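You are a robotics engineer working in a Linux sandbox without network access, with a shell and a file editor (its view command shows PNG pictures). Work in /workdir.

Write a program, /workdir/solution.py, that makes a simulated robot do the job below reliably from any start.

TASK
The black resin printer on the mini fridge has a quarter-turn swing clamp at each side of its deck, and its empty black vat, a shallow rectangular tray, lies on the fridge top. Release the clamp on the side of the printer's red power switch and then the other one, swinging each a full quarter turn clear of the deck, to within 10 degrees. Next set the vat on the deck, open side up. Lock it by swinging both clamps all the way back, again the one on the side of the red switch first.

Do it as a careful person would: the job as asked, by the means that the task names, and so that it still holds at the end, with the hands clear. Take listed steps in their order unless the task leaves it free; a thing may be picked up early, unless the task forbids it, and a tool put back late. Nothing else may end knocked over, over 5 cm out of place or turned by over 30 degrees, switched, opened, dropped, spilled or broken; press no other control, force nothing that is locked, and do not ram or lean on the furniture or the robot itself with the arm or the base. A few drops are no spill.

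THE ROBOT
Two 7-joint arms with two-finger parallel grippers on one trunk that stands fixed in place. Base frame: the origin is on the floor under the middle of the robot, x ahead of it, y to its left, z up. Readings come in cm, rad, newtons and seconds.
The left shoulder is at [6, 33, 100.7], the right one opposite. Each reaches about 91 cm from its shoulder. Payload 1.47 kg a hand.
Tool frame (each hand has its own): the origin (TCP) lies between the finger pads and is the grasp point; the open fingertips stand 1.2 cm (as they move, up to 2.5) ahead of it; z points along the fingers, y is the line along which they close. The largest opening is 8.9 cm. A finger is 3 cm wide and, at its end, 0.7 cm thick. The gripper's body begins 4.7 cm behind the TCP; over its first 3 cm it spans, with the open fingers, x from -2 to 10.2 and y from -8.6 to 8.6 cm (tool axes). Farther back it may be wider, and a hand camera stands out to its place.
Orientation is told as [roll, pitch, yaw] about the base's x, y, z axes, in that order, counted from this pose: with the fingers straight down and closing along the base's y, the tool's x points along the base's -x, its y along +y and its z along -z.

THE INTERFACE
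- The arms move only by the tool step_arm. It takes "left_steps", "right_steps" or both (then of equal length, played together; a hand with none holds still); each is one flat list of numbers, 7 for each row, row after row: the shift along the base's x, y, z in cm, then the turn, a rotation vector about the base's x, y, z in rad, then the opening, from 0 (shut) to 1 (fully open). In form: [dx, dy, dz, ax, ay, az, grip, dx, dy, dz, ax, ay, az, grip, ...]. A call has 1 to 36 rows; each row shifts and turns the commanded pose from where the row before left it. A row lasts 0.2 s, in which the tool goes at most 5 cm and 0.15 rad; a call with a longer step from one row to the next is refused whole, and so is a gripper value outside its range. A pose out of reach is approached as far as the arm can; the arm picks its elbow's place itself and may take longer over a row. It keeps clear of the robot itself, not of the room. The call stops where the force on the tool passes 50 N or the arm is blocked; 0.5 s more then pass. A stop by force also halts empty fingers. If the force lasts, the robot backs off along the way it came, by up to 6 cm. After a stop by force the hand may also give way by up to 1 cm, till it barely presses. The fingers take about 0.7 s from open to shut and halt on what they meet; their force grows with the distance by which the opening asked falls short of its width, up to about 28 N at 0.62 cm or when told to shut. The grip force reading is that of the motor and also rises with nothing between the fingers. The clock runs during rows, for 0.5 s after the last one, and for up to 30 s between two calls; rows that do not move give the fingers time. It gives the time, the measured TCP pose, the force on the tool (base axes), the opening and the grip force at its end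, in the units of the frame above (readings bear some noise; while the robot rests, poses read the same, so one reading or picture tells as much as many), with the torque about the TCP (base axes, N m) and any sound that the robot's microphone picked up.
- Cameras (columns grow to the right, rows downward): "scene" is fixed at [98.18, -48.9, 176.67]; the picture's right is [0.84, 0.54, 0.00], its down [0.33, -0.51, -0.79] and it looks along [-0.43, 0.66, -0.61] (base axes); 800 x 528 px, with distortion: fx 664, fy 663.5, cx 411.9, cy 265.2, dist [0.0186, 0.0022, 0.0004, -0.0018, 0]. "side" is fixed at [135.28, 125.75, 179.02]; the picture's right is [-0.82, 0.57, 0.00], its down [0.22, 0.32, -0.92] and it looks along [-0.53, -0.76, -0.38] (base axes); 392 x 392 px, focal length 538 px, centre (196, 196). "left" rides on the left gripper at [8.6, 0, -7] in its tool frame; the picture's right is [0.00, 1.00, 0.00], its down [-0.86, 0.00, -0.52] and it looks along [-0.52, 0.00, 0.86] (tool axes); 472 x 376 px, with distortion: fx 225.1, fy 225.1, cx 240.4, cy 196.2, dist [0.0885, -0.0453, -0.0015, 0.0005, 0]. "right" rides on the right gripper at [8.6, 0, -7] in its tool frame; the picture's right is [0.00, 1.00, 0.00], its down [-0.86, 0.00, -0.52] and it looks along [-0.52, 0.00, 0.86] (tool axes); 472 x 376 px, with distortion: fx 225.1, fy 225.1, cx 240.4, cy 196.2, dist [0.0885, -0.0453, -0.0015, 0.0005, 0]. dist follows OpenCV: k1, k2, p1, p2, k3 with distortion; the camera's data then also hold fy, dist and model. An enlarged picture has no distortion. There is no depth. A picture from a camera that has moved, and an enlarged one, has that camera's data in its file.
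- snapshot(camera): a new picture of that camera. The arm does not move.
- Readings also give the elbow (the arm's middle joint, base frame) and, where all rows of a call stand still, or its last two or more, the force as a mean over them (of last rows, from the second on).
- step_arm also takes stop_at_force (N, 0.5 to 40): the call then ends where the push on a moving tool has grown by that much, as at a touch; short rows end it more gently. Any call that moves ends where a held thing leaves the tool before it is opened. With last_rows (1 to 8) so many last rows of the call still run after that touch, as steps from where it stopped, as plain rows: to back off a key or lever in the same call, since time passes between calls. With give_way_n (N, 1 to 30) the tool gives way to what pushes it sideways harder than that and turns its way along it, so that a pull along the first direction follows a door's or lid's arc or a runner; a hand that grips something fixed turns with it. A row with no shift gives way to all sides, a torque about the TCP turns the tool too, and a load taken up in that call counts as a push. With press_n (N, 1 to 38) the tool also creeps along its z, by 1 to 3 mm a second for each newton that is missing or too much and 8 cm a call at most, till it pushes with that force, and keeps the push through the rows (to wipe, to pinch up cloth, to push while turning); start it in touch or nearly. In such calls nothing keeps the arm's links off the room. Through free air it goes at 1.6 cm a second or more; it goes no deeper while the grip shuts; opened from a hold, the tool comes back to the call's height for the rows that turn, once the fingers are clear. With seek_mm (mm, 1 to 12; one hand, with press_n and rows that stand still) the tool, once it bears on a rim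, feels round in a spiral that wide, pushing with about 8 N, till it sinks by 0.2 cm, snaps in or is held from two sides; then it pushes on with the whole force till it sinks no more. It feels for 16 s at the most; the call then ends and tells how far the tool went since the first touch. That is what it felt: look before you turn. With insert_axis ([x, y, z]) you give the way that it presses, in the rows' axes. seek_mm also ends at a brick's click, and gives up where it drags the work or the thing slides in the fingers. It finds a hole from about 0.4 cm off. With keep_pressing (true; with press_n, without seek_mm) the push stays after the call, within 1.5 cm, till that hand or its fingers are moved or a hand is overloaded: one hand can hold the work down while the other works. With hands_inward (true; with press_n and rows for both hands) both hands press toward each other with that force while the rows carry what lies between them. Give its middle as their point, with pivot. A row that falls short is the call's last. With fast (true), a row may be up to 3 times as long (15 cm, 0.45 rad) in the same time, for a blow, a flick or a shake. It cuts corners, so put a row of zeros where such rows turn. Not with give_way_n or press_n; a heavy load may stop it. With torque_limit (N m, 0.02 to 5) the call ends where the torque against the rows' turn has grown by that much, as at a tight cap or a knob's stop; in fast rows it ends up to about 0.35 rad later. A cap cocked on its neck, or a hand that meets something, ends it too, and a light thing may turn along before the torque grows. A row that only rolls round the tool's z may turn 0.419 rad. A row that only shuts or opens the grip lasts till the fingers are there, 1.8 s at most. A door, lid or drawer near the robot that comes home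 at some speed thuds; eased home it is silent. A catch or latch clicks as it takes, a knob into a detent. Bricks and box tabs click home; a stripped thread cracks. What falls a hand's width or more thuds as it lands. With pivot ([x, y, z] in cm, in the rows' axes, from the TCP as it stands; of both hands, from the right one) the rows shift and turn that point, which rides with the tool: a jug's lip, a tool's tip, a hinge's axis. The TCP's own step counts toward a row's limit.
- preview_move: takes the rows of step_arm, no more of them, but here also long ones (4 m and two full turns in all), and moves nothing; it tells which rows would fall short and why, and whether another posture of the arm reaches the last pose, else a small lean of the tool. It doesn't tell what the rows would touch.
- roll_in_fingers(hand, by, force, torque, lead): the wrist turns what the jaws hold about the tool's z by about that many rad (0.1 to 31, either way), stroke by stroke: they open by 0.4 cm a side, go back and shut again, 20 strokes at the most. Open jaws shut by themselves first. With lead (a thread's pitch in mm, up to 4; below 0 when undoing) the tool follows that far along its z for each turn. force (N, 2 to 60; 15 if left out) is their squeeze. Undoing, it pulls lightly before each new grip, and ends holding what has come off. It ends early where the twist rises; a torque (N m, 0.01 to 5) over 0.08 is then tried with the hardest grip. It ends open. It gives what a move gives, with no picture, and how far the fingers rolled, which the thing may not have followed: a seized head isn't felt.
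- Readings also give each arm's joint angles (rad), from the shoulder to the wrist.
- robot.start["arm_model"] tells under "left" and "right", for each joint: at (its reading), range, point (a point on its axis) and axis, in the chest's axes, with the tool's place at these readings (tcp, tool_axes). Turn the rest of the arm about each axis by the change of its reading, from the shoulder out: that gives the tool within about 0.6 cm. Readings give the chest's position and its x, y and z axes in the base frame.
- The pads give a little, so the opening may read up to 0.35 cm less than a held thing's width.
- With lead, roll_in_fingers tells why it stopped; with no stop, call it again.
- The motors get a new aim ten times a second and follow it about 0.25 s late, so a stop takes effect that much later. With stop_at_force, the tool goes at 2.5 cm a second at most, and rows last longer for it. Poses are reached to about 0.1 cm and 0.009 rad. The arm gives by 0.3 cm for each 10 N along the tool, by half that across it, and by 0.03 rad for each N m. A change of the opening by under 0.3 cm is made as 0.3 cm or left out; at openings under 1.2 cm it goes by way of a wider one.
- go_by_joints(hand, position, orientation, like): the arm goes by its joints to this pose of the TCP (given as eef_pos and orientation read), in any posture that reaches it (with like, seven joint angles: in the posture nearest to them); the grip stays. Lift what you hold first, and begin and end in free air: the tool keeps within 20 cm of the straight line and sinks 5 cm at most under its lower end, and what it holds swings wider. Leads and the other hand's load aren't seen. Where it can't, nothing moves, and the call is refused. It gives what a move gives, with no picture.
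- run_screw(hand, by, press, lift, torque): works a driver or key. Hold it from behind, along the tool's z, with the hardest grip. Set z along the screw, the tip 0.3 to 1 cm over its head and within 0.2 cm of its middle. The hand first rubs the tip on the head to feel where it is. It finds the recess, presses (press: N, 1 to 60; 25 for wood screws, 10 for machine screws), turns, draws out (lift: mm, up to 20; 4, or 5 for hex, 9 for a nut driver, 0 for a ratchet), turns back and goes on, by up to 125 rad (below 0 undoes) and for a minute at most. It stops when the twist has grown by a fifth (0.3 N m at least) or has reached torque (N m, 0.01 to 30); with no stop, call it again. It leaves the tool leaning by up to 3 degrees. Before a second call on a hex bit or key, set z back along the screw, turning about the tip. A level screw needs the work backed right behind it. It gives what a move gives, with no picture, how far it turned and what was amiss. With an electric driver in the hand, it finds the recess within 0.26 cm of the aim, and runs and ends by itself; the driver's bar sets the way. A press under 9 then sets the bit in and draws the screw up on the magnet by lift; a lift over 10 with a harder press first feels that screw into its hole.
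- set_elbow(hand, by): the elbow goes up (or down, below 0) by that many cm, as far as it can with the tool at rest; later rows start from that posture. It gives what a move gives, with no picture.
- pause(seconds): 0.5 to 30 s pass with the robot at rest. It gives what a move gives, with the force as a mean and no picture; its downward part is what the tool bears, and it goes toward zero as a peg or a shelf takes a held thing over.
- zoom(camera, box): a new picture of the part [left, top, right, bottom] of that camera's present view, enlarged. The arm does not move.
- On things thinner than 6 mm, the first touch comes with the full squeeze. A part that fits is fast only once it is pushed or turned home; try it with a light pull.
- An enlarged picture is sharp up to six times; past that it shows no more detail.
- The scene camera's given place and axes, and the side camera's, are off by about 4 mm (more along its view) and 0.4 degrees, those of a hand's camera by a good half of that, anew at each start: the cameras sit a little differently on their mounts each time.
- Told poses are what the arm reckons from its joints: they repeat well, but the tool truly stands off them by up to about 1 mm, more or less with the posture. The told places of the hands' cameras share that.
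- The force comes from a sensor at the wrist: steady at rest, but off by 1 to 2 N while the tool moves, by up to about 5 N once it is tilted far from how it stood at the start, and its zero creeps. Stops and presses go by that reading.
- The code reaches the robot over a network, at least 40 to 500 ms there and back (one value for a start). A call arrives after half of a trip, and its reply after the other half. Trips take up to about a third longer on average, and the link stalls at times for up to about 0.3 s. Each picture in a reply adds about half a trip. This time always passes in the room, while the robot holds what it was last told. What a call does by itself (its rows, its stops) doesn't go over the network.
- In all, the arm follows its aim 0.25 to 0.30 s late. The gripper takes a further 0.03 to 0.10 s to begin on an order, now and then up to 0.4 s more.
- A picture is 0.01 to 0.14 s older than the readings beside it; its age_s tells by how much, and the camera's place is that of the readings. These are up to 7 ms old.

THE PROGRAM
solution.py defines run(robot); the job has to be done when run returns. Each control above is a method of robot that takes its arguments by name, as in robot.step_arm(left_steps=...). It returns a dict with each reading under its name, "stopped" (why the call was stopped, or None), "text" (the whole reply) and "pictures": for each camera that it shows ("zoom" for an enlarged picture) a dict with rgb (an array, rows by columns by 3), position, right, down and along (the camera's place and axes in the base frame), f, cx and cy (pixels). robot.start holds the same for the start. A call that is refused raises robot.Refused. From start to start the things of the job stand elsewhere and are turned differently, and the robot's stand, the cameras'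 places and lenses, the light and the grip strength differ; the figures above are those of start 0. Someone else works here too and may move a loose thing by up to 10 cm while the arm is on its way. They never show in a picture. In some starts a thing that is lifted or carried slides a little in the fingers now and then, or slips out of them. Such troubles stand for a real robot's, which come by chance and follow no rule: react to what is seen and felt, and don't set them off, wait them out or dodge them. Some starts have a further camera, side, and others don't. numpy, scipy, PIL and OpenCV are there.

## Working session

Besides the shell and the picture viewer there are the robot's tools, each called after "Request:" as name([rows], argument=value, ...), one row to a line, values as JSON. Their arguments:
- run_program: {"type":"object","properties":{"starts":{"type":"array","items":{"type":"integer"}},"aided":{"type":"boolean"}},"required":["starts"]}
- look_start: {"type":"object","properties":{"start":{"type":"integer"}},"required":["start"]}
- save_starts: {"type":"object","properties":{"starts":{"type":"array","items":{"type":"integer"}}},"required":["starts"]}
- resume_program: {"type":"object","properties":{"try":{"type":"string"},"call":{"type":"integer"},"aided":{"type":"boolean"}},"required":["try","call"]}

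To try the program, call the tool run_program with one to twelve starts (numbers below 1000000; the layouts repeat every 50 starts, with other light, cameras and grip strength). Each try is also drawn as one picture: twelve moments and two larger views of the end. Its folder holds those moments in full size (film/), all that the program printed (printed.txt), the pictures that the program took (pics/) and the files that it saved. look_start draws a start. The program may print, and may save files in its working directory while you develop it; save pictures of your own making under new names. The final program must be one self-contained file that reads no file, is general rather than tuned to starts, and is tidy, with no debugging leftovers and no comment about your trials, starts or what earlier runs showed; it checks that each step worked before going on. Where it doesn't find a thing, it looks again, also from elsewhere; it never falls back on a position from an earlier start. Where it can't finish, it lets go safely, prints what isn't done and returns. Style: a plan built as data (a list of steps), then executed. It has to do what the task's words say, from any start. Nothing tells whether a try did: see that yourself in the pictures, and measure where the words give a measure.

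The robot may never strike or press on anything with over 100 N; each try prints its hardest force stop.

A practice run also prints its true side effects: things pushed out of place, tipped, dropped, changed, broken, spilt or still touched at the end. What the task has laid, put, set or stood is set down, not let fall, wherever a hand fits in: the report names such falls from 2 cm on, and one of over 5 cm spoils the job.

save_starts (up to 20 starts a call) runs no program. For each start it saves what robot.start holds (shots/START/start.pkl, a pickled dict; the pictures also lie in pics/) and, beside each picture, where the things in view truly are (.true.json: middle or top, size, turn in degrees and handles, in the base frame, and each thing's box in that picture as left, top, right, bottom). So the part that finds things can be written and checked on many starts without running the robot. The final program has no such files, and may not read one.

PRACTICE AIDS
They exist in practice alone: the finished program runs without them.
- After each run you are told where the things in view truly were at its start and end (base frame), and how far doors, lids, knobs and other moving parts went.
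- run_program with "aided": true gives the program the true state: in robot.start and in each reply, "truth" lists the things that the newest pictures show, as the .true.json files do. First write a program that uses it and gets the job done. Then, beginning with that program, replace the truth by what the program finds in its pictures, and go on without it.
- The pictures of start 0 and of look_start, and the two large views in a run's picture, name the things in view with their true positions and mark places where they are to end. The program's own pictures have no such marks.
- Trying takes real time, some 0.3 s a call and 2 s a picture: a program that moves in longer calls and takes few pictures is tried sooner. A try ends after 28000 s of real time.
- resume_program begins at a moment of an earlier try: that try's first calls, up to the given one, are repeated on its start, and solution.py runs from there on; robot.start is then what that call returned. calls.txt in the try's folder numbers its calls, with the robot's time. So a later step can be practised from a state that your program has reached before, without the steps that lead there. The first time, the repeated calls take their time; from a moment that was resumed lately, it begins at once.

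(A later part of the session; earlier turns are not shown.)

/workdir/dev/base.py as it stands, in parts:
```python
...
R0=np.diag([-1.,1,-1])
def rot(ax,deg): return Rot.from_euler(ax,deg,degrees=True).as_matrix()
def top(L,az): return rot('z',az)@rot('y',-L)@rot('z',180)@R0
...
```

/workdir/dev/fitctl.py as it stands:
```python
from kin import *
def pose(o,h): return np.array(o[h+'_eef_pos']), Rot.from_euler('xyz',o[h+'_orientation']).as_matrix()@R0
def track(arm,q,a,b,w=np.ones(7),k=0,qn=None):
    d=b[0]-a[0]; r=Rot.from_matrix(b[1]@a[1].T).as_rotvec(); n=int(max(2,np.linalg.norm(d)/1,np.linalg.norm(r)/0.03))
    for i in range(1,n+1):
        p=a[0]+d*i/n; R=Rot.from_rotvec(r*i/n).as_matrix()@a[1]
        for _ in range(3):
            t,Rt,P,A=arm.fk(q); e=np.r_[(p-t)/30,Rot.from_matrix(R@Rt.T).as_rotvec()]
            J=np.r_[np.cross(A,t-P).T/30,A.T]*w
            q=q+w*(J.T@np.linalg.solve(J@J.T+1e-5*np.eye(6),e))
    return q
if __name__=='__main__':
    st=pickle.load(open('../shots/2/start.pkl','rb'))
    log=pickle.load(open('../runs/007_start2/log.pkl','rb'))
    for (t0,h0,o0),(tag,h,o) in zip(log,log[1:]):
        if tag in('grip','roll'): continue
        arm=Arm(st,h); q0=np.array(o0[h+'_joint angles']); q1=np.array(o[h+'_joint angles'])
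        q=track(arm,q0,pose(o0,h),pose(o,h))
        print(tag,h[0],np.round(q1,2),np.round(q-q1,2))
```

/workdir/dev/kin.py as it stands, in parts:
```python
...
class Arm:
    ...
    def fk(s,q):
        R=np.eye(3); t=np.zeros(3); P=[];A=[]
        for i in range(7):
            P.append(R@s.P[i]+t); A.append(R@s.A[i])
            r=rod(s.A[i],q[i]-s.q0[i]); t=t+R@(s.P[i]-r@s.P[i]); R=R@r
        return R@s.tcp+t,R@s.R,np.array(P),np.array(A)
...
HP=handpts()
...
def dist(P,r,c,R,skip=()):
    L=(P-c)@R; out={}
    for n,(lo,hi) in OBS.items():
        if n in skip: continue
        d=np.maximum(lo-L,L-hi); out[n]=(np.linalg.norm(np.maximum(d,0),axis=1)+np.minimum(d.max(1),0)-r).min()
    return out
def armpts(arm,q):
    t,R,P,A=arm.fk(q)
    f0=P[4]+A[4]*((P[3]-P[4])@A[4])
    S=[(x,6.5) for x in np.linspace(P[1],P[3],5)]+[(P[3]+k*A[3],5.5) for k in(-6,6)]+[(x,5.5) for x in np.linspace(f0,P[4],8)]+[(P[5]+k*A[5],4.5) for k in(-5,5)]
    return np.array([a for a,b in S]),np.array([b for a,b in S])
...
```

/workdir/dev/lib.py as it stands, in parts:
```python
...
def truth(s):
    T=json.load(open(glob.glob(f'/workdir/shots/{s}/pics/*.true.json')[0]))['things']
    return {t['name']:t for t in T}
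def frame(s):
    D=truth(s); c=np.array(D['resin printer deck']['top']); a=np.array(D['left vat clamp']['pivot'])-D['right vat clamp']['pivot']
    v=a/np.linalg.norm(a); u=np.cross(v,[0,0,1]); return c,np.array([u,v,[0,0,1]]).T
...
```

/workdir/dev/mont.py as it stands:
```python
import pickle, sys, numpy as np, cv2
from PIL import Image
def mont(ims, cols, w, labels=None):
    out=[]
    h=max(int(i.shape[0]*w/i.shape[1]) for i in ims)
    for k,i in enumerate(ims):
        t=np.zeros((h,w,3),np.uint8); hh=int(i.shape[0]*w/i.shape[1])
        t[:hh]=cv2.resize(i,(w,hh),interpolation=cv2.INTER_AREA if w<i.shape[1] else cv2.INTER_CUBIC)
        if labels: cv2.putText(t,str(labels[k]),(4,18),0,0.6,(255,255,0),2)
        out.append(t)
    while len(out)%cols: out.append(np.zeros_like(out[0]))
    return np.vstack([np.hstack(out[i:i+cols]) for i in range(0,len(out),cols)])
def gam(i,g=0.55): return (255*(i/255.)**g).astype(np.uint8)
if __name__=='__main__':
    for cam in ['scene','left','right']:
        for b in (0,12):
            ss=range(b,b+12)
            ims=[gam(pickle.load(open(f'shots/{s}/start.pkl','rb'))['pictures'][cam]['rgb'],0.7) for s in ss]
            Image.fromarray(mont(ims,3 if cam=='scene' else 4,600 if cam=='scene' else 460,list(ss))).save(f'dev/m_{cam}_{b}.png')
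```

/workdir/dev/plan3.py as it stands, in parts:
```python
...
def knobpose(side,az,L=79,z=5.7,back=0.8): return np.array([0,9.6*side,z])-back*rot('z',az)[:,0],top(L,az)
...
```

```bash
cd /workdir/dev; cat > route.py <<'E'
from plan3 import *
from fitctl import pose
def vatgrip(phi,psi,edge,gv=0,h=3.6):
    T=rot('y',-psi); return np.array(edge)+T@[0.4,gv,h],T@top(phi,-90)
def look(target,dist,pitch,az):
    R=top(121.2-pitch,az); return np.array(target)-dist*R@[-0.52,0,0.856]-R@[8.6,0,-7],R
def sim(arm,q,cur,poses,c,R,skip=('vat',)):
    worst={'arm':(99,''),'hand':(99,''),'lim':(99,''),'jump':(0,''),'body':(99,''),'err':(0,'')}
    for tag,b in poses:
        d=b[0]-cur[0]; r=Rot.from_matrix(b[1]@cur[1].T).as_rotvec(); n=int(max(1,np.linalg.norm(d)/2,np.linalg.norm(r)/0.06))
        for i in range(1,n+1):
            p=cur[0]+d*i/n; Rr=Rot.from_rotvec(r*i/n).as_matrix()@cur[1]; q0=q
            for _ in range(4):
                t,Rt,P,A=arm.fk(q); e=np.r_[(p-t)/30,Rot.from_matrix(Rr@Rt.T).as_rotvec()]
                if np.abs(e).max()<1e-3: break
                J=np.r_[np.cross(A,t-P).T/30,A.T]; q=q+(J.T@np.linalg.solve(J@J.T+1e-4*np.eye(6),e))
            S,rad=armpts(arm,q); da=dist(S,rad,c,R,skip); dh=dist(t+HP@Rt.T,0,c,R,skip+('lk','rk'))
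            lim=np.minimum(q-arm.rng[:,0],arm.rng[:,1]-q)
            body=min((np.hypot(S[:,0],S[:,1])-rad-3).min(),(np.where(S[:,0]-rad<16,S[:,2]-rad-74,99)).min())
            for k,v,n_ in(('arm',min(da.values()),min(da,key=da.get)),('hand',min(dh.values()),min(dh,key=dh.get)),('lim',lim.min(),'j%d'%(lim.argmin()+1)),('body',body,'')):
                if v<worst[k][0]: worst[k]=(v,tag+':'+n_)
            for k,v in(('jump',np.abs(q-q0).max()),('err',np.abs(e).max()*30)):
                if v>worst[k][0]: worst[k]=(v,tag)
        cur=b
    return q,cur,worst
def fmt(w): return ' '.join(f'{k} {v:.1f} {t};' for k,(v,t) in w.items() if {'arm':v<4,'hand':v<1.2,'lim':v<0.15,'jump':v>0.6,'body':v<3,'err':v>0.2}[k])
def clamp(side,a0,a1,n):
    P=[('pre',knobpose(side,a0,back=9,z=8)),('pre2',knobpose(side,a0,back=4)),('at',knobpose(side,a0))]
    for k in range(n):
        P+=[('s',knobpose(side,a)) for a in np.linspace(a0,a1,4)[1:]]
        if k<n-1: P+=[('b',knobpose(side,a)) for a in np.linspace(a1,a0,4)[1:]]
    return P+[('out',knobpose(side,a1,back=9,z=8))]
if __name__=='__main__':
  for s in map(int,sys.argv[1:]):
    st=pickle.load(open(f'../shots/{s}/start.pkl','rb')); c,R=frame(s)
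    W=lambda L:[(t,(c+R@p,R@r)) for t,(p,r) in L]
    V=truth(s)['resin vat']; vc=(np.array(V['centre'])-c)@R; ya=(V['yaw']-np.degrees(np.arctan2(R[1,0],R[0,0])))%180-90; Rv=rot('z',ya)
    for h in('left','right'):
        arm=Arm(st,h); q=arm.q0; cur=pose(st,h); sy=1 if h=='left' else -1
        d=(c-arm.P[0])@R; azs=np.degrees(np.arctan2(d[1],d[0]))
        roll=[('r',(np.array([33,28.,128]),R0)),('r',(np.array([33,28.,128]),rot('z',90)@R0)),('r',(np.array([36,26.,128]),rot('z',170)@R0))] if h=='left' else \
             [('r',(np.array([25,-22.,130]),R0)),('r',(np.array([25,-18.,130]),rot('z',90)@R0)),('r',(np.array([27,-10.,128]),rot('z',170)@R0))]
        if h=='left':
            g=lambda dz:(vc+Rv@([-5.3,0,2.1+dz]),Rv@top(47,-90))
            parts=[('roll',roll),('look',W([('l1',look([0,0,0],28,45,max(azs,-40)+15)),('l2',look([0,0,0],25,60,-35)),('l3',look([0,0,0],25,48,-65))])),
              ('cl',W(clamp(1,max(azs,-45)+10,max(azs,-45)-30,3))),('cr',W([('via',([-14,0,10],top(75,-20)))]+clamp(-1,-34,-8,4)) if azs>-50 else []),
              ('vat',W([('via',([-22,12,12],top(65,-45))),('lv',look(vc,30,65,-60)),('lv',look(vc,28,70,-90)),('ab',g(6)),('dn',g(0)),('up',g(4)),('hi',vatgrip(47,0,[-24,0,-8])),('hi',vatgrip(47,12,[-22,0,1.3])),('in',vatgrip(47,12,[-5.7,0,1.3])),('in',vatgrip(47,12,[-5.7,0,0])),('o',vatgrip(47,12,[-8,3,3])),('o',vatgrip(47,12,[-16,6,5]))])),
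              ('cl',W(clamp(1,max(azs,-45)-30,max(azs,-45)+10,3))),('cr',W([('via',([-14,0,10],top(75,-20)))]+clamp(-1,-8,-34,4)) if azs>-50 else [])]
        else:
            parts=[('roll',roll),('cr',W([('via',([-18,-2,12],top(70,-20)))]+clamp(-1,-34,-8,4)+[('via',([-18,-2,12],top(70,-20)))]))]
        out=[]
        for n,P in parts:
            q,cur,w=sim(arm,q,cur,P,c,R); out.append(f'[{n} {fmt(w)}]' if fmt(w) else '')
        print(s,h,'azs %.0f'%azs,''.join(out),np.round(q,1),flush=True)
E
(python3 route.py $(seq 0 14) > r1.txt &  python3 route.py $(seq 15 29) > r2.txt; wait); cat r1.txt r2.txt
```

```text
0 left azs -19 [look jump 1.0 l2; err 3.6 l2;][cr body 2.0 out:;][vat arm -3.6 o:fridge; lim -36.7 o:j7; jump 19.3 o; body -9.0 o:; err 138.0 o;][cl lim -60.2 out:j3; jump 59.5 pre; body -4.7 pre:; err 96.7 pre;][cr lim -60.9 pre:j3; body 0.5 pre:;] [ 15.8  -6.9 -62.3  55.3  -2.7  -6.3 -25.8]
0 right azs 32 [cr body 1.0 pre:;] [-1.2 -0.6  1.8  1.6 -0.6  0.9  1.5]
1 left azs -28 [cr arm 3.8 s:shelf;][vat err 0.4 via;][cl lim -0.5 out:j7;][cr lim -1.4 pre:j5;] [ 0.2  0.1  0.4  1.8  3.3  0.1 -3.3]
1 right azs 29 [cr body -5.3 pre:;] [-0.6 -0.7  1.2  2.  -0.6  0.8  1.4]
2 left azs -25 [cr hand -0.9 s:body; jump 1.8 out; body 0.3 s:; err 48.1 s;][vat arm 1.3 o:fridge; lim -55.6 o:j1; jump 47.6 in; body -17.2 in:; err 119.7 in;][cl lim -41.8 pre:j5;][cr lim -41.1 s:j5;] [ 35.   10.7  34.5 -13.5  44.2 -24.3  -6.3]
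2 right azs 24 [roll body 2.7 r:;][cr body 1.8 pre:;] [-1.1 -0.6  1.5  1.8 -0.7  0.7  1.4]
3 left azs -30 [cr arm 3.9 s:shelf;][cl lim -0.4 out:j7;][cr lim -1.8 b:j5; body 2.5 s:;] [-1.9  0.1  2.5  2.   3.5  0.2 -3.5]
3 right azs 29 [cr body -6.3 pre2:;] [-0.5 -0.8  1.2  2.1 -0.5  0.8  1.3]
4 left azs -24 [roll lim -2.1 r:j7; body 2.7 r:;][look lim -3.0 l1:j7;][cl arm 3.0 s:fridge; lim -2.7 at:j7;][cr arm 3.8 via:fridge; lim -3.3 s:j7;][vat lim -3.1 via:j7; body 0.6 via:;][cl lim -2.3 s:j7; body 0.3 out:;][cr lim -3.1 at:j7; body -4.5 via:;] [-1.5 -1.5  1.2  1.9  2.5  1.   5.2]
4 right azs 27 [cr body 1.6 pre:;] [-1.1 -0.5  1.6  1.7 -0.7  0.8  1.5]
5 left azs -24 [look jump 0.8 l2;][cr arm 3.8 s:shelf; err 0.9 s;][vat lim -10.4 o:j7; jump 9.1 in; err 49.1 in;][cl lim -10.4 pre:j7;][cr lim -11.0 at:j7; jump 0.7 pre;] [  2.6  -6.8   4.6  -4.2  -5.7  -0.6 -13.5]
5 right azs 31 [roll lim -1.9 r:j7; err 0.5 r;][cr arm 0.0 s:shelf; lim -2.2 via:j7;] [ 0.3  1.1 -1.3 -1.1  0.5  2.1 -5.1]
6 left azs -31 [cl lim 0.1 out:j6; err 0.3 at;][cr arm 3.9 s:shelf;][vat lim -0.8 in:j7;][cl lim -0.9 out:j7;][cr lim -1.5 pre:j5;] [ 0.7 -0.1 -0.1  2.   3.5  0.2 -3.5]
6 right azs 28 [cr body -6.3 pre2:;] [-0.5 -0.8  1.2  2.1 -0.5  0.7  1.3]
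7 left azs -68 [roll lim -2.2 r:j7; body 2.7 r:;][look lim -3.7 l1:j7; body 2.5 l1:;][cl arm 3.8 b:fridge; lim -3.4 at:j7; body 1.0 pre2:;][vat lim -3.4 via:j7; body -1.7 dn:;][cl arm 3.9 s:fridge; lim -3.4 s:j7; body 0.8 out:;] [-1.7 -2.3  0.6  2.   2.   1.2  6.4]
7 right azs -17 [roll lim -2.1 r:j7;][cr lim -2.4 via:j7; jump 0.8 via;] [ 0.7 -0.1 -0.6  1.9 -2.3 -0.2 -4.1]
8 left azs -33 [cr body -6.6 out:; err 0.2 s;][vat body -7.1 via:;][cl lim -0.2 s:j5;][cr hand 1.1 s:body; lim -2.5 s:j5; body -6.6 pre:; err 1.2 s;] [-1.5 -1.3  1.1  2.1  5.5 -1.1 -4.3]
8 right azs 27 [cr body -6.7 pre2:;] [-0.5 -0.8  1.1  2.1 -0.4  0.7  1.3]
9 left azs -31 [roll lim -2.1 r:j7; body 2.7 r:;][look lim -3.1 l1:j7; body 2.9 l1:;][cl arm 3.8 s:fridge; lim -2.7 at:j7;][cr lim -3.7 s:j7;][vat lim -3.3 via:j7; body -2.2 lv:;][cl lim -2.4 s:j7; body 0.3 out:;][cr lim -3.6 b:j7; body -3.7 via:;] [-1.6 -1.2  1.5  1.5  2.3  0.6  5.1]
9 right azs 19 [cr arm 3.9 s:shelf; body 2.5 pre:;] [-0.8 -0.4  1.2  2.  -0.9  0.6  1.5]
10 left azs -31 [look jump 0.7 l2;][cl lim -0.5 pre:j7;][cr lim -1.4 out:j5; jump 0.7 via;][vat arm -4.2 o:fridge; lim -130.4 o:j5; jump 120.1 o; body -14.4 in:; err 129.1 o;][cl lim -130.6 pre:j5;][cr hand 0.0 at:body; lim -131.3 s:j5; jump 1.8 s; body -0.7 via:; err 10.1 at;] [-52.4 -13.9 -21.   24.4 134.2   5.4 -97.7]
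10 right azs 22 [cr body -1.6 pre:;] [-0.7 -0.6  1.2  2.  -0.7  0.6  1.4]
11 left azs -66 [roll lim -2.2 r:j7; body 2.7 r:;][look arm -3.0 l3:fridge; lim -3.5 l1:j7; body 1.5 l1:;][cl arm -2.0 b:fridge; lim -3.2 pre2:j7; body -2.4 s:;][vat arm -6.1 in:fridge; lim -3.2 lv:j7; body -3.9 dn:;][cl arm -5.3 pre:fridge; lim -3.2 s:j7; body -2.0 s:;] [-1.7 -2.5  0.5  2.5  2.   1.4  6.2]
11 right azs -9 [roll lim -1.9 r:j7;][cr lim -2.1 via:j7;] [ 1.3 -0.5 -0.7  2.2 -1.6  0.3 -4.9]
12 left azs -25 [cr arm 3.7 s:shelf;][cl lim -0.5 out:j7;][cr lim -1.4 pre:j5;] [-0.  -0.1  0.5  2.   2.9  0.1 -2.9]
12 right azs 30 [roll lim -1.9 r:j7;][cr arm 3.8 s:shelf; lim -1.9 via:j7;] [ 1.9  0.2 -0.9  1.7 -1.1  1.1 -4.6]
13 left azs -27 [cr arm 3.7 s:shelf; body -7.6 out:; err 4.0 s;][vat lim 0.0 hi:j1; body -5.5 via:;][cl lim -0.3 s:j7;][cr lim -2.5 s:j5; jump 0.6 s; body -4.3 pre:; err 0.5 s;] [ 1.5  1.1 -1.8  2.   5.5 -1.1 -4.6]
13 right azs 28 [cr body -3.7 pre:;] [-0.7 -0.6  1.4  1.9 -0.6  0.8  1.4]
14 left azs -26 [cl lim 0.1 out:j6;][cr arm 3.7 s:shelf;][cl lim -0.3 out:j7;][cr lim -1.4 pre2:j5; body -4.5 pre:;] [-2.   0.2  2.5  2.1  3.4  0.1 -3.5]
14 right azs 32 [roll lim -1.9 r:j7;][cr arm 3.8 s:shelf; lim -1.9 via:j7;] [ 1.8  0.1 -0.7  1.7 -1.2  1.3 -4.5]
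15 left azs -27 [roll lim 0.0 r:j7; err 0.6 r;][cl lim -0.1 b:j5;][cr arm 3.7 s:shelf; lim -0.3 s:j5; body -4.3 out:;][vat arm 3.8 dn:body; lim -0.9 in:j7; body -1.4 via:;][cl lim -0.8 out:j7;][cr lim -1.4 pre:j5;] [ 0.4 -0.1  0.   2.   3.2  0.1 -3.1]
15 right azs 30 [roll lim -1.9 r:j7;][cr arm 3.8 s:shelf; lim -1.9 via:j7;] [ 1.8  0.1 -0.7  1.8 -1.2  1.2 -4.5]
16 left azs -25 [look jump 0.7 l2;][cr arm 3.7 s:shelf; body 2.5 out:; err 1.0 s;][vat hand -1.3 o:fridge; lim -39.9 o:j4; jump 30.1 o; body -42.2 o:; err 91.7 in;][cl lim -39.7 pre:j4;][cr lim -39.9 b:j4; body -3.1 pre:;] [ 22.6  30.9  25.2  42.7 -40.3   6.2 -32. ]
16 right azs 30 [cr body -2.9 pre:;] [-0.8 -0.6  1.4  1.9 -0.6  0.8  1.5]
17 left azs -27 [roll lim 0.1 r:j7;][cr body -5.9 out:;][vat lim -1.1 in:j1; body -1.5 via:;][cl lim -1.6 s:j1;][cr lim -1.7 pre:j5;] [ 1.2 -0.3 -0.7  2.2  3.6  0.2 -3.8]
17 right azs 33 [roll lim -1.9 r:j7;][cr arm 3.6 s:shelf; lim -1.9 via:j7;] [ 1.8  0.  -0.6  1.8 -1.2  1.4 -4.5]
18 left azs -21 [roll lim 0.0 r:j7; err 0.6 r;][cl lim -0.4 b:j7;][cr arm 3.9 s:shelf; jump 0.6 s; err 0.5 s;][cl lim -0.4 s:j7;][cr lim -1.3 b:j5;] [-0.3  0.4  1.   1.6  3.2  0.  -3.5]
18 right azs 32 [roll lim -1.9 r:j7;][cr arm 3.8 s:shelf; lim -1.9 via:j7;] [ 1.8  0.1 -0.9  1.7 -1.2  1.2 -4.6]
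19 left azs -26 [roll lim 0.0 r:j7;][look err 0.6 l1;][cr arm 3.8 s:shelf; body -5.7 s:;][vat body -2.4 via:;][cl lim -0.2 s:j5;][cr lim -1.4 b:j5; body -3.6 pre2:;] [-2.1  0.1  2.7  2.   3.2  0.1 -3.2]
19 right azs 34 [roll hand -0.1 r:shelf; lim -1.9 r:j7;][cr arm 3.1 s:shelf; lim -1.9 via:j7;] [ 1.7 -0.  -0.5  1.8 -1.2  1.5 -4.5]
20 left azs -25 [cr arm 3.7 s:shelf;][cl lim -0.4 out:j7;][cr lim -1.5 pre:j5;] [-1.5  0.3  2.   2.1  3.6  0.2 -3.9]
20 right azs 32 [roll lim -1.9 r:j7;][cr arm 3.8 s:shelf; lim -1.9 via:j7;] [ 1.8  0.1 -0.7  1.7 -1.2  1.3 -4.5]
21 left azs -23 [cr jump 1.7 b; body -0.3 out:; err 2.7 b;][vat lim 0.1 in:j1; body 0.8 via:;][cl lim -0.4 s:j1;][cr hand 0.1 s:body; lim -2.1 b:j3; jump 1.4 s; err 4.8 s;] [ 3.  -0.4 -2.4  1.5  3.2  0.  -3.4]
21 right azs 27 [cr body 2.2 pre:;] [-1.1 -0.5  1.7  1.7 -0.7  0.8  1.5]
22 left azs -67 [cl lim -1.2 out:j7;][vat arm 1.9 dn:body; lim -1.4 via:j7; jump 1.0 in; err 2.9 in;][cl body -4.3 out:;] [-0.9 -1.   1.3  2.3  0.1 -0.1  0.9]
22 right azs -14 [roll lim -2.1 r:j7;][cr lim -2.4 via:j7; jump 0.7 pre;] [-2.7  0.1  3.   1.8 -3.2 -0.2 -3.1]
23 left azs -24 [roll lim -2.2 r:j7; body 2.7 r:;][look lim -3.0 l1:j7; body 0.4 l1:;][cl arm 3.2 s:fridge; lim -2.6 at:j7; body 2.5 pre:;][cr arm 3.6 at:fridge; lim -3.2 s:j7; body -0.6 out:;][vat lim -3.0 via:j7; body -3.2 via:;][cl lim -2.2 s:j7; body -3.2 out:;][cr lim -2.9 at:j7; body -5.7 pre:;] [-1.4 -1.4  1.2  2.1  2.5  1.   5.1]
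23 right azs 30 [roll lim -1.9 r:j7;][cr arm 3.8 s:shelf; lim -1.9 via:j7;] [ 1.9  0.2 -0.9  1.7 -1.2  1.2 -4.6]
24 left azs -68 [cl lim -0.8 out:j5;][vat lim -0.7 via:j7; body -3.4 via:;] [ 0.4  0.1  0.7  2.2  1.4 -1.1 -0.9]
24 right azs -11 [cr lim -0.2 via:j3;] [-2.9  0.4  3.2  2.4 -0.6 -0.2  0.6]
25 left azs -29 [roll lim -2.1 r:j7; body 2.7 r:;][look arm 0.9 l3:fridge; lim -3.0 l1:j7; body 1.1 l1:;][cl arm -2.0 s:fridge; lim -2.7 at:j7; body 1.4 pre2:;][cr arm -1.0 via:fridge; lim -3.3 s:j7; body 0.4 out:;][vat lim -3.2 via:j7; body -4.7 lv:;][cl lim -2.3 s:j7; body -5.2 out:;][cr lim -3.2 at:j7; body -5.4 via:;] [-1.3 -1.7  1.1  2.2  2.5  1.1  5.4]
25 right azs 28 [cr body -5.3 pre:;] [-0.6 -0.7  1.3  2.  -0.5  0.8  1.4]
26 left azs -26 [roll lim -2.1 r:j7; body 2.7 r:;][look lim -3.1 l1:j7;][cl arm 3.3 s:fridge; lim -2.7 at:j7;][cr lim -3.4 s:j7;][vat lim -3.1 via:j7; body -0.4 via:;][cl lim -2.4 s:j7; body -0.1 out:;][cr lim -3.3 at:j7; body -4.5 via:;] [-1.5 -1.4  1.3  1.8  2.5  0.9  5.2]
26 right azs 25 [cr body 1.9 pre:;] [-0.9 -0.5  1.5  1.9 -0.8  0.8  1.5]
27 left azs -27 [cr arm 3.7 s:shelf;][cl lim -0.5 out:j7;][cr lim -1.4 pre:j5;] [-0.1 -0.   0.6  1.9  3.1  0.1 -3.1]
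27 right azs 30 [cr body -5.3 pre:;] [-0.7 -0.7  1.3  1.9 -0.5  0.8  1.4]
28 left azs -27 [look jump 0.6 l2;][cr body 2.2 out:;][vat body 1.3 via:;][cl lim -0.3 s:j1;][cr arm -5.1 s:fridge; hand 0.8 s:body; lim -35.7 s:j6; jump 46.8 s; body -10.9 at:; err 131.7 s;] [ -2.    4.9 -14.2 -13.5   5.3 -37.2  30.8]
28 right azs 22 [roll lim -2.1 r:j7; err 0.7 r;][cr arm 3.8 s:shelf; lim -2.1 via:j7;] [ 1.1  0.1 -0.4  1.8 -1.3  1.  -4.6]
29 left azs -25 [roll err 0.6 r;][cr arm 3.7 s:shelf;][vat lim -1.5 o:j7; jump 0.8 in; err 21.8 in;][cl lim -1.6 b:j7;][cr lim -1.9 via:j1; body -4.0 pre:;] [ 4.  -0.4 -0.7 -1.2  1.3 -0.5 -4.2]
29 right azs 34 [roll hand -0.3 r:shelf;][cr body -5.5 pre:;] [-0.6 -0.7  1.3  1.9 -0.5  0.9  1.4]
```

```bash
cd /workdir; cat > dev/e4.py <<'E'
def rod(a,t):
    K=np.array([[0,-a[2],a[1]],[a[2],0,-a[0]],[-a[1],a[0],0]]); return np.eye(3)+np.sin(t)*K+(1-np.cos(t))*K@K
def fk(start,h,q):
    m=start['arm_model'][h]; c=np.array(start['chest position']); R=np.eye(3); t=np.zeros(3)
    for i in range(7):
        P=np.array(m['point'][i])+c; a=np.array(m['axis'][i]); r=rod(a/np.linalg.norm(a),q[i]-m['at'][i]); t=t+R@(P-r@P); R=R@r
    return R@(np.array(m['tcp'])+c)+t,R@np.array(m['tool_axes']).T
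def run(robot):
    for q in ([-0.3,-0.2,0.3,2.0,-0.5,0.3,0.5],[-0.3,-0.2,0.3,2.0,-0.5,0.3,0.52],[0.2,-0.3,0.,2.1,0.6,0.4,0.]):
        p,R=fk(robot.start,'left',q)
        try:
            o=robot.go_by_joints(hand='left',position=p.tolist(),orientation=Rot.from_matrix(R@R0).as_euler('xyz').tolist(),like=q)
            print(q,p,'\n'.join(l for l in o['text'].split('\n') if not l.startswith(('right','chest'))))
        except robot.Refused as e: print(q,p,'refused',e)
E
cat dev/base.py dev/e4.py > solution.py
```

```text
(no output)
```

Request:
run_program(starts=[3])

```text
start 3: the program ran to its end; ended at 8 s after 3 calls; force stops 0; side effects: none; picture: runs/008_start3/film.png
truly, at the start (base frame, cm): left vat clamp middle [63.1, 11.9, 110.8], turned to 0.0 degrees (shut 0.0, open 90.0); right vat clamp middle [63.9, -6.9, 110.8], turned to 0.0 degrees (shut 0.0, open 90.0); resin vat middle [46.7, 4.5, 91.5], turned 93.0 degrees; resin printer deck top [63.5, 2.5, 106.6], turned -87.0 degrees; spider figure middle [45.5, -38.4, 116.2], turned -88.0 degrees; tree figure middle [56.4, -35.9, 118.6], turned -71.0 degrees; wolf figure middle [46.2, -55.4, 116.7], turned -101.0 degrees; tower figure middle [56.7, -44.4, 118.4], turned -76.0 degrees; wolf figure middle [57.1, -29.9, 140.7], turned -117.0 degrees; spider figure middle [56.6, -41.9, 140.2], turned -77.0 degrees; golem figure middle [45.5, -38.4, 94.0], turned -87.0 degrees; dragon figure middle [45.8, -46.9, 94.5], turned -88.0 degrees; spider figure middle [56.4, -35.9, 93.8], turned -79.0 degrees; mushroom figure middle [57.5, -61.4, 117.5], turned -89.0 degrees; dragon figure middle [46.2, -55.4, 94.5], turned -88.0 degrees; wolf figure middle [56.8, -44.4, 94.6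], turned -86.0 degrees
truly, at the end (base frame, cm): left vat clamp middle [63.1, 11.9, 110.8], turned to 0.0 degrees (shut 0.0, open 90.0); right vat clamp middle [63.9, -6.9, 110.8], turned to 0.0 degrees (shut 0.0, open 90.0); resin vat middle [46.7, 4.5, 91.5], turned 93.0 degrees; resin printer deck top [63.5, 2.5, 106.6], turned -87.0 degrees; spider figure middle [45.5, -38.4, 116.2], turned -88.0 degrees; resin printer build plate middle [65.3, 2.5, 127.1], slid to 0.09 (shut 0.0, open 17.6); resin printer plate knob middle [63.7, 2.5, 131.6], turned to 0.0 degrees (shut 0.0, open 120.0); tree figure middle [56.4, -35.9, 118.6], turned -71.0 degrees; wolf figure middle [46.2, -55.4, 116.7], turned -101.0 degrees; tower figure middle [56.7, -44.4, 118.4], turned -76.0 degrees; resin printer middle [65.7, 2.6, 111.2], turned -87.0 degrees; wolf figure middle [57.1, -29.9, 140.7], turned -117.0 degrees; spider figure middle [56.6, -41.9, 140.2], turned -77.0 degrees; resin printer power switch middle [53.9, 8.0, 94.1], turned to -12.0 degrees (shut -12.0, open 12.0); resin printer print key middle [54.4, -2.9, 101.0], slid to -0.0 (shut 0.0, open 0.3); golem figure middle [45.5, -38.4, 94.0], turned -87.0 degrees
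truly, parts that move: left vat clamp turns from 0 (shut) to 90 (open) degrees: 0 at the start, 0 to 0 on the way, 0 at the end; right vat clamp turns from 0 (shut) to 90 (open) degrees: 0 at the start, 0 to 0 on the way, 0 at the end; resin printer build plate slides from 0 (shut) to 176 (open) mm: 0.9 at the start, 0.9 to 0.9 on the way, 0.9 at the end; resin printer plate knob turns from 0 (shut) to 120 (open) degrees: 0 at the start, 0 to 0 on the way, 0 at the end; resin printer power switch turns from -12 (shut) to 12 (open) degrees: -12 at the start, -12 to -12 on the way, -12 at the end; resin printer print key slides from 0 (shut) to 3 (open) mm: -0 at the start, -0 to -0 on the way, -0 at the end
[-0.3, -0.2, 0.3, 2.0, -0.5, 0.3, 0.5] [ 65.77433861  31.98885909 123.77091037] clock: 4.4
left_eef_pos: [65.75, 31.96, 123.72]
left_orientation: [-0.236, 1.07, 3.075]
left_wrist_force: [0.3, 1.8, 1.9]
left_ft_torque: [-0.18, 0.3, -0.22]
left_gripper_width: 8.88
left_grasp_force: 0.1
left_joint angles: [-0.253, -0.197, 0.257, 2.0, -0.532, 0.305, 0.524]
left_elbow: [5.61, 31.51, 130.4]
[-0.3, -0.2, 0.3, 2.0, -0.5, 0.3, 0.52] [ 65.77430717  31.98881058 123.77083413] clock: 5.3
left_eef_pos: [65.79, 32.05, 123.77]
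left_orientation: [-0.195, 1.073, 3.119]
left_wrist_force: [0.2, 2.0, 2.0]
left_ft_torque: [-0.19, 0.3, -0.23]
left_gripper_width: 8.88
left_grasp_force: 0.2
left_joint angles: [-0.253, -0.197, 0.257, 1.997, -0.524, 0.304, 0.536]
left_elbow: [5.61, 31.51, 130.4]
[0.2, -0.3, 0.0, 2.1, 0.6, 0.4, 0.0] [ 60.57673068  20.43101114 122.07293623] clock: 7.4
left_eef_pos: [60.57, 20.41, 122.09]
left_orientation: [0.808, 0.712, -2.589]
left_wrist_force: [-2.0, 2.5, 2.6]
left_ft_torque: [-0.08, 0.16, -0.17]
left_gripper_width: 8.88
left_grasp_force: 0.1
left_joint angles: [0.211, -0.3, -0.009, 2.101, 0.59, 0.398, 0.007]
left_elbow: [2.41, 33.81, 130.21]
```

```bash
cd /workdir; ls; ls dev runs shots | head -100; cat dev/kin.py; cat dev/lib.py
```

```text
dev
pics
runs
shots
solution.py
start0
dev:
a.png
base.py
clear.py
e1.py
e2.py
e3.py
e4.py
fitctl.py
kin.py
lib.py
m_left_0.png
m_left_12.png
m_right_0.png
m_right_12.png
m_scene_0.png
m_scene_12.png
meas1.py
mont.py
plan1.py
plan2.py
plan3.py
plan4.py
r1.txt
r2.txt
route.py
show.py
tab.py
tab2.py

runs:
003_start7
004_start2
005_start2
006_start2
007_start2
008_start3

shots:
0
1
10
11
12
13
14
15
16
17
18
19
2
20
21
22
23
24
25
26
27
28
29
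3
4
5
6
7
8
9
import sys; sys.path.insert(0,'/workdir/dev')
from lib import *
from scipy.spatial.transform import Rotation as Rot
R0=np.diag([-1.,1,-1])
def rot(ax,deg): return Rot.from_euler(ax,deg,degrees=True).as_matrix()
def rod(a,t):
    K=np.array([[0,-a[2],a[1]],[a[2],0,-a[0]],[-a[1],a[0],0]]); return np.eye(3)+np.sin(t)*K+(1-np.cos(t))*K@K
class Arm:
    def __init__(s,start,h):
        m=start['arm_model'][h]; c=np.array(start['chest position'])
        s.q0=np.array(m['at']); s.rng=np.array(m['range']); s.P=np.array(m['point'])+c; s.A=np.array(m['axis']); s.A/=np.linalg.norm(s.A,axis=1)[:,None]
        s.tcp=np.array(m['tcp'])+c; s.R=Rot.from_matrix(np.array(m['tool_axes']).T).as_matrix()
    def fk(s,q):
        R=np.eye(3); t=np.zeros(3); P=[];A=[]
        for i in range(7):
            P.append(R@s.P[i]+t); A.append(R@s.A[i])
            r=rod(s.A[i],q[i]-s.q0[i]); t=t+R@(s.P[i]-r@s.P[i]); R=R@r
        return R@s.tcp+t,R@s.R,np.array(P),np.array(A)
    def ik(s,p,R,q,it=40,margin=0.05):
        q=np.array(q,float)
        for _ in range(it):
            t,Rt,P,A=s.fk(q); e=np.r_[(p-t)/30,Rot.from_matrix(R@Rt.T).as_rotvec()]
            if np.abs(e).max()<5e-4: return q,True
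            J=np.r_[np.cross(A,t-P).T/30,A.T]
            d=J.T@np.linalg.solve(J@J.T+1e-3*np.eye(6),e); d*=min(1,0.4/np.abs(d).max())
            q=np.clip(q+d,s.rng[:,0]+margin,s.rng[:,1]-margin)
        return q,False
# hand surface points in the tool frame
def handpts(w=2.5):
    P=[]
    for z in np.linspace(-5,-15,6):
        hx=np.interp(-z,[5,15],[1.9,3.75])
        for x in(-hx,0,hx):
            for y in(-5.2,-2.6,0,2.6,5.2): P.append([x*(1 if abs(y)<5 else 0.6),y,z])
    for z in(-8.4,-10.2,-12):
        for y in(-2.2,0,2.2): P.append([-5.7,y,z])
    for x,z in[(7.6,-7.9),(9.7,-6.7),(11,-9),(8.9,-10.3),(6,-11)]:
        for y in(-1.3,0,1.3): P.append([x,y,z])
    for z in(-17,-20,-23,-26):
        for a in np.arange(8)*np.pi/4: P.append([4.1*np.cos(a),4.1*np.sin(a),z])
    for sy in(-1,1):
        for x in(-1.2,1.2): P+= [[x,sy*(w/2+4.5),-5.5],[x,sy*(w/2+2),-2.5]]
    return np.array(P)
HP=handpts()
OBS={'body':([-9.3,-11.5,-17],[13,11.5,0.2]),'plate':([-4.2,-6.8,18.2],[4.2,6.8,19]),'head':([-2.5,-2.5,18],[9,2.5,26]),'col':([7.5,-4.2,0],[13,4.2,27]),
     'shelf':([-25.2,-120,-110],[2,-23.3,32.6]),'fridge':([-33,-23,-110],[20,26,-16.6]),'vat':([-5.7,-8.6,0],[5.7,8.6,3.0]),
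     'lk':([-2,8.9,0],[.7,10.3,5.8]),'rk':([-2,-10.3,0],[.7,-8.9,5.8])}
def dist(P,r,c,R,skip=()):
    L=(P-c)@R; out={}
    for n,(lo,hi) in OBS.items():
        if n in skip: continue
        d=np.maximum(lo-L,L-hi); out[n]=(np.linalg.norm(np.maximum(d,0),axis=1)+np.minimum(d.max(1),0)-r).min()
    return out
def armpts(arm,q):
    t,R,P,A=arm.fk(q)
    f0=P[4]+A[4]*((P[3]-P[4])@A[4])
    S=[(x,6.5) for x in np.linspace(P[1],P[3],5)]+[(P[3]+k*A[3],5.5) for k in(-6,6)]+[(x,5.5) for x in np.linspace(f0,P[4],8)]+[(P[5]+k*A[5],4.5) for k in(-5,5)]
    return np.array([a for a,b in S]),np.array([b for a,b in S])
def top(L,az): return rot('z',az)@rot('y',-L)@rot('z',180)@R0      # camera on top, fingers point along az
def under(L,az): return rot('z',az)@rot('y',-L)@R0
import pickle, json, glob, numpy as np, cv2, sys
sys.path.insert(0,'/workdir/dev')
from mont import *
def loadpic(f):
    p={k:(np.array(v) if isinstance(v,list) else v) for k,v in json.load(open(f[:-4]+'.json')).items()}
    p['rgb']=np.array(Image.open(f).convert('RGB')); return p
def truth(s):
    T=json.load(open(glob.glob(f'/workdir/shots/{s}/pics/*.true.json')[0]))['things']
    return {t['name']:t for t in T}
def frame(s):
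    D=truth(s); c=np.array(D['resin printer deck']['top']); a=np.array(D['left vat clamp']['pivot'])-D['right vat clamp']['pivot']
    v=a/np.linalg.norm(a); u=np.cross(v,[0,0,1]); return c,np.array([u,v,[0,0,1]]).T
def project(p,P):
    d=np.asarray(P,float)-p['position']; z=d@p['along']; x=d@p['right']/z; y=d@p['down']/z
    if 'dist' in p:
        k1,k2,p1,p2,k3=p['dist']; r=x*x+y*y; s=1+k1*r+k2*r*r+k3*r**3
        x,y=x*s+2*p1*x*y+p2*(r+2*x*x), y*s+p1*(r+2*y*y)+2*p2*x*y
    return np.stack([p['cx']+p['f']*x,p['cy']+p.get('fy',p['f'])*y],-1)
def ray(p,px):
    K=np.array([[p['f'],0,p['cx']],[0,p.get('fy',p['f']),p['cy']],[0,0,1]])
    n=cv2.undistortPoints(np.array(px,float).reshape(-1,1,2),K,np.array(p.get('dist',np.zeros(5)),float)).reshape(-1,2)
    return n[:,:1]*p['right']+n[:,1:]*p['down']+p['along']
def onz(p,px,z):
    r=ray(p,px); return p['position']+r*((z-p['position'][2])/r[:,2:])
def box(lo,hi):
    C=np.array([[x,y,z] for x in (lo[0],hi[0]) for y in (lo[1],hi[1]) for z in (lo[2],hi[2])],float)
    return [(C[i],C[j]) for i in range(8) for j in range(i) if bin(i^j).count('1')==1]
def draw(img,p,segs,c,R,col,k=1):
    for a,b in segs:
        P=c+np.linspace(a,b,8)@R.T
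        if ((P-p['position'])@p['along']).min()<1: continue
        q=(project(p,P)+0.5)*k-0.5
        cv2.polylines(img,[np.round(q*16).astype(np.int32)],False,col,1,cv2.LINE_AA,4)
```

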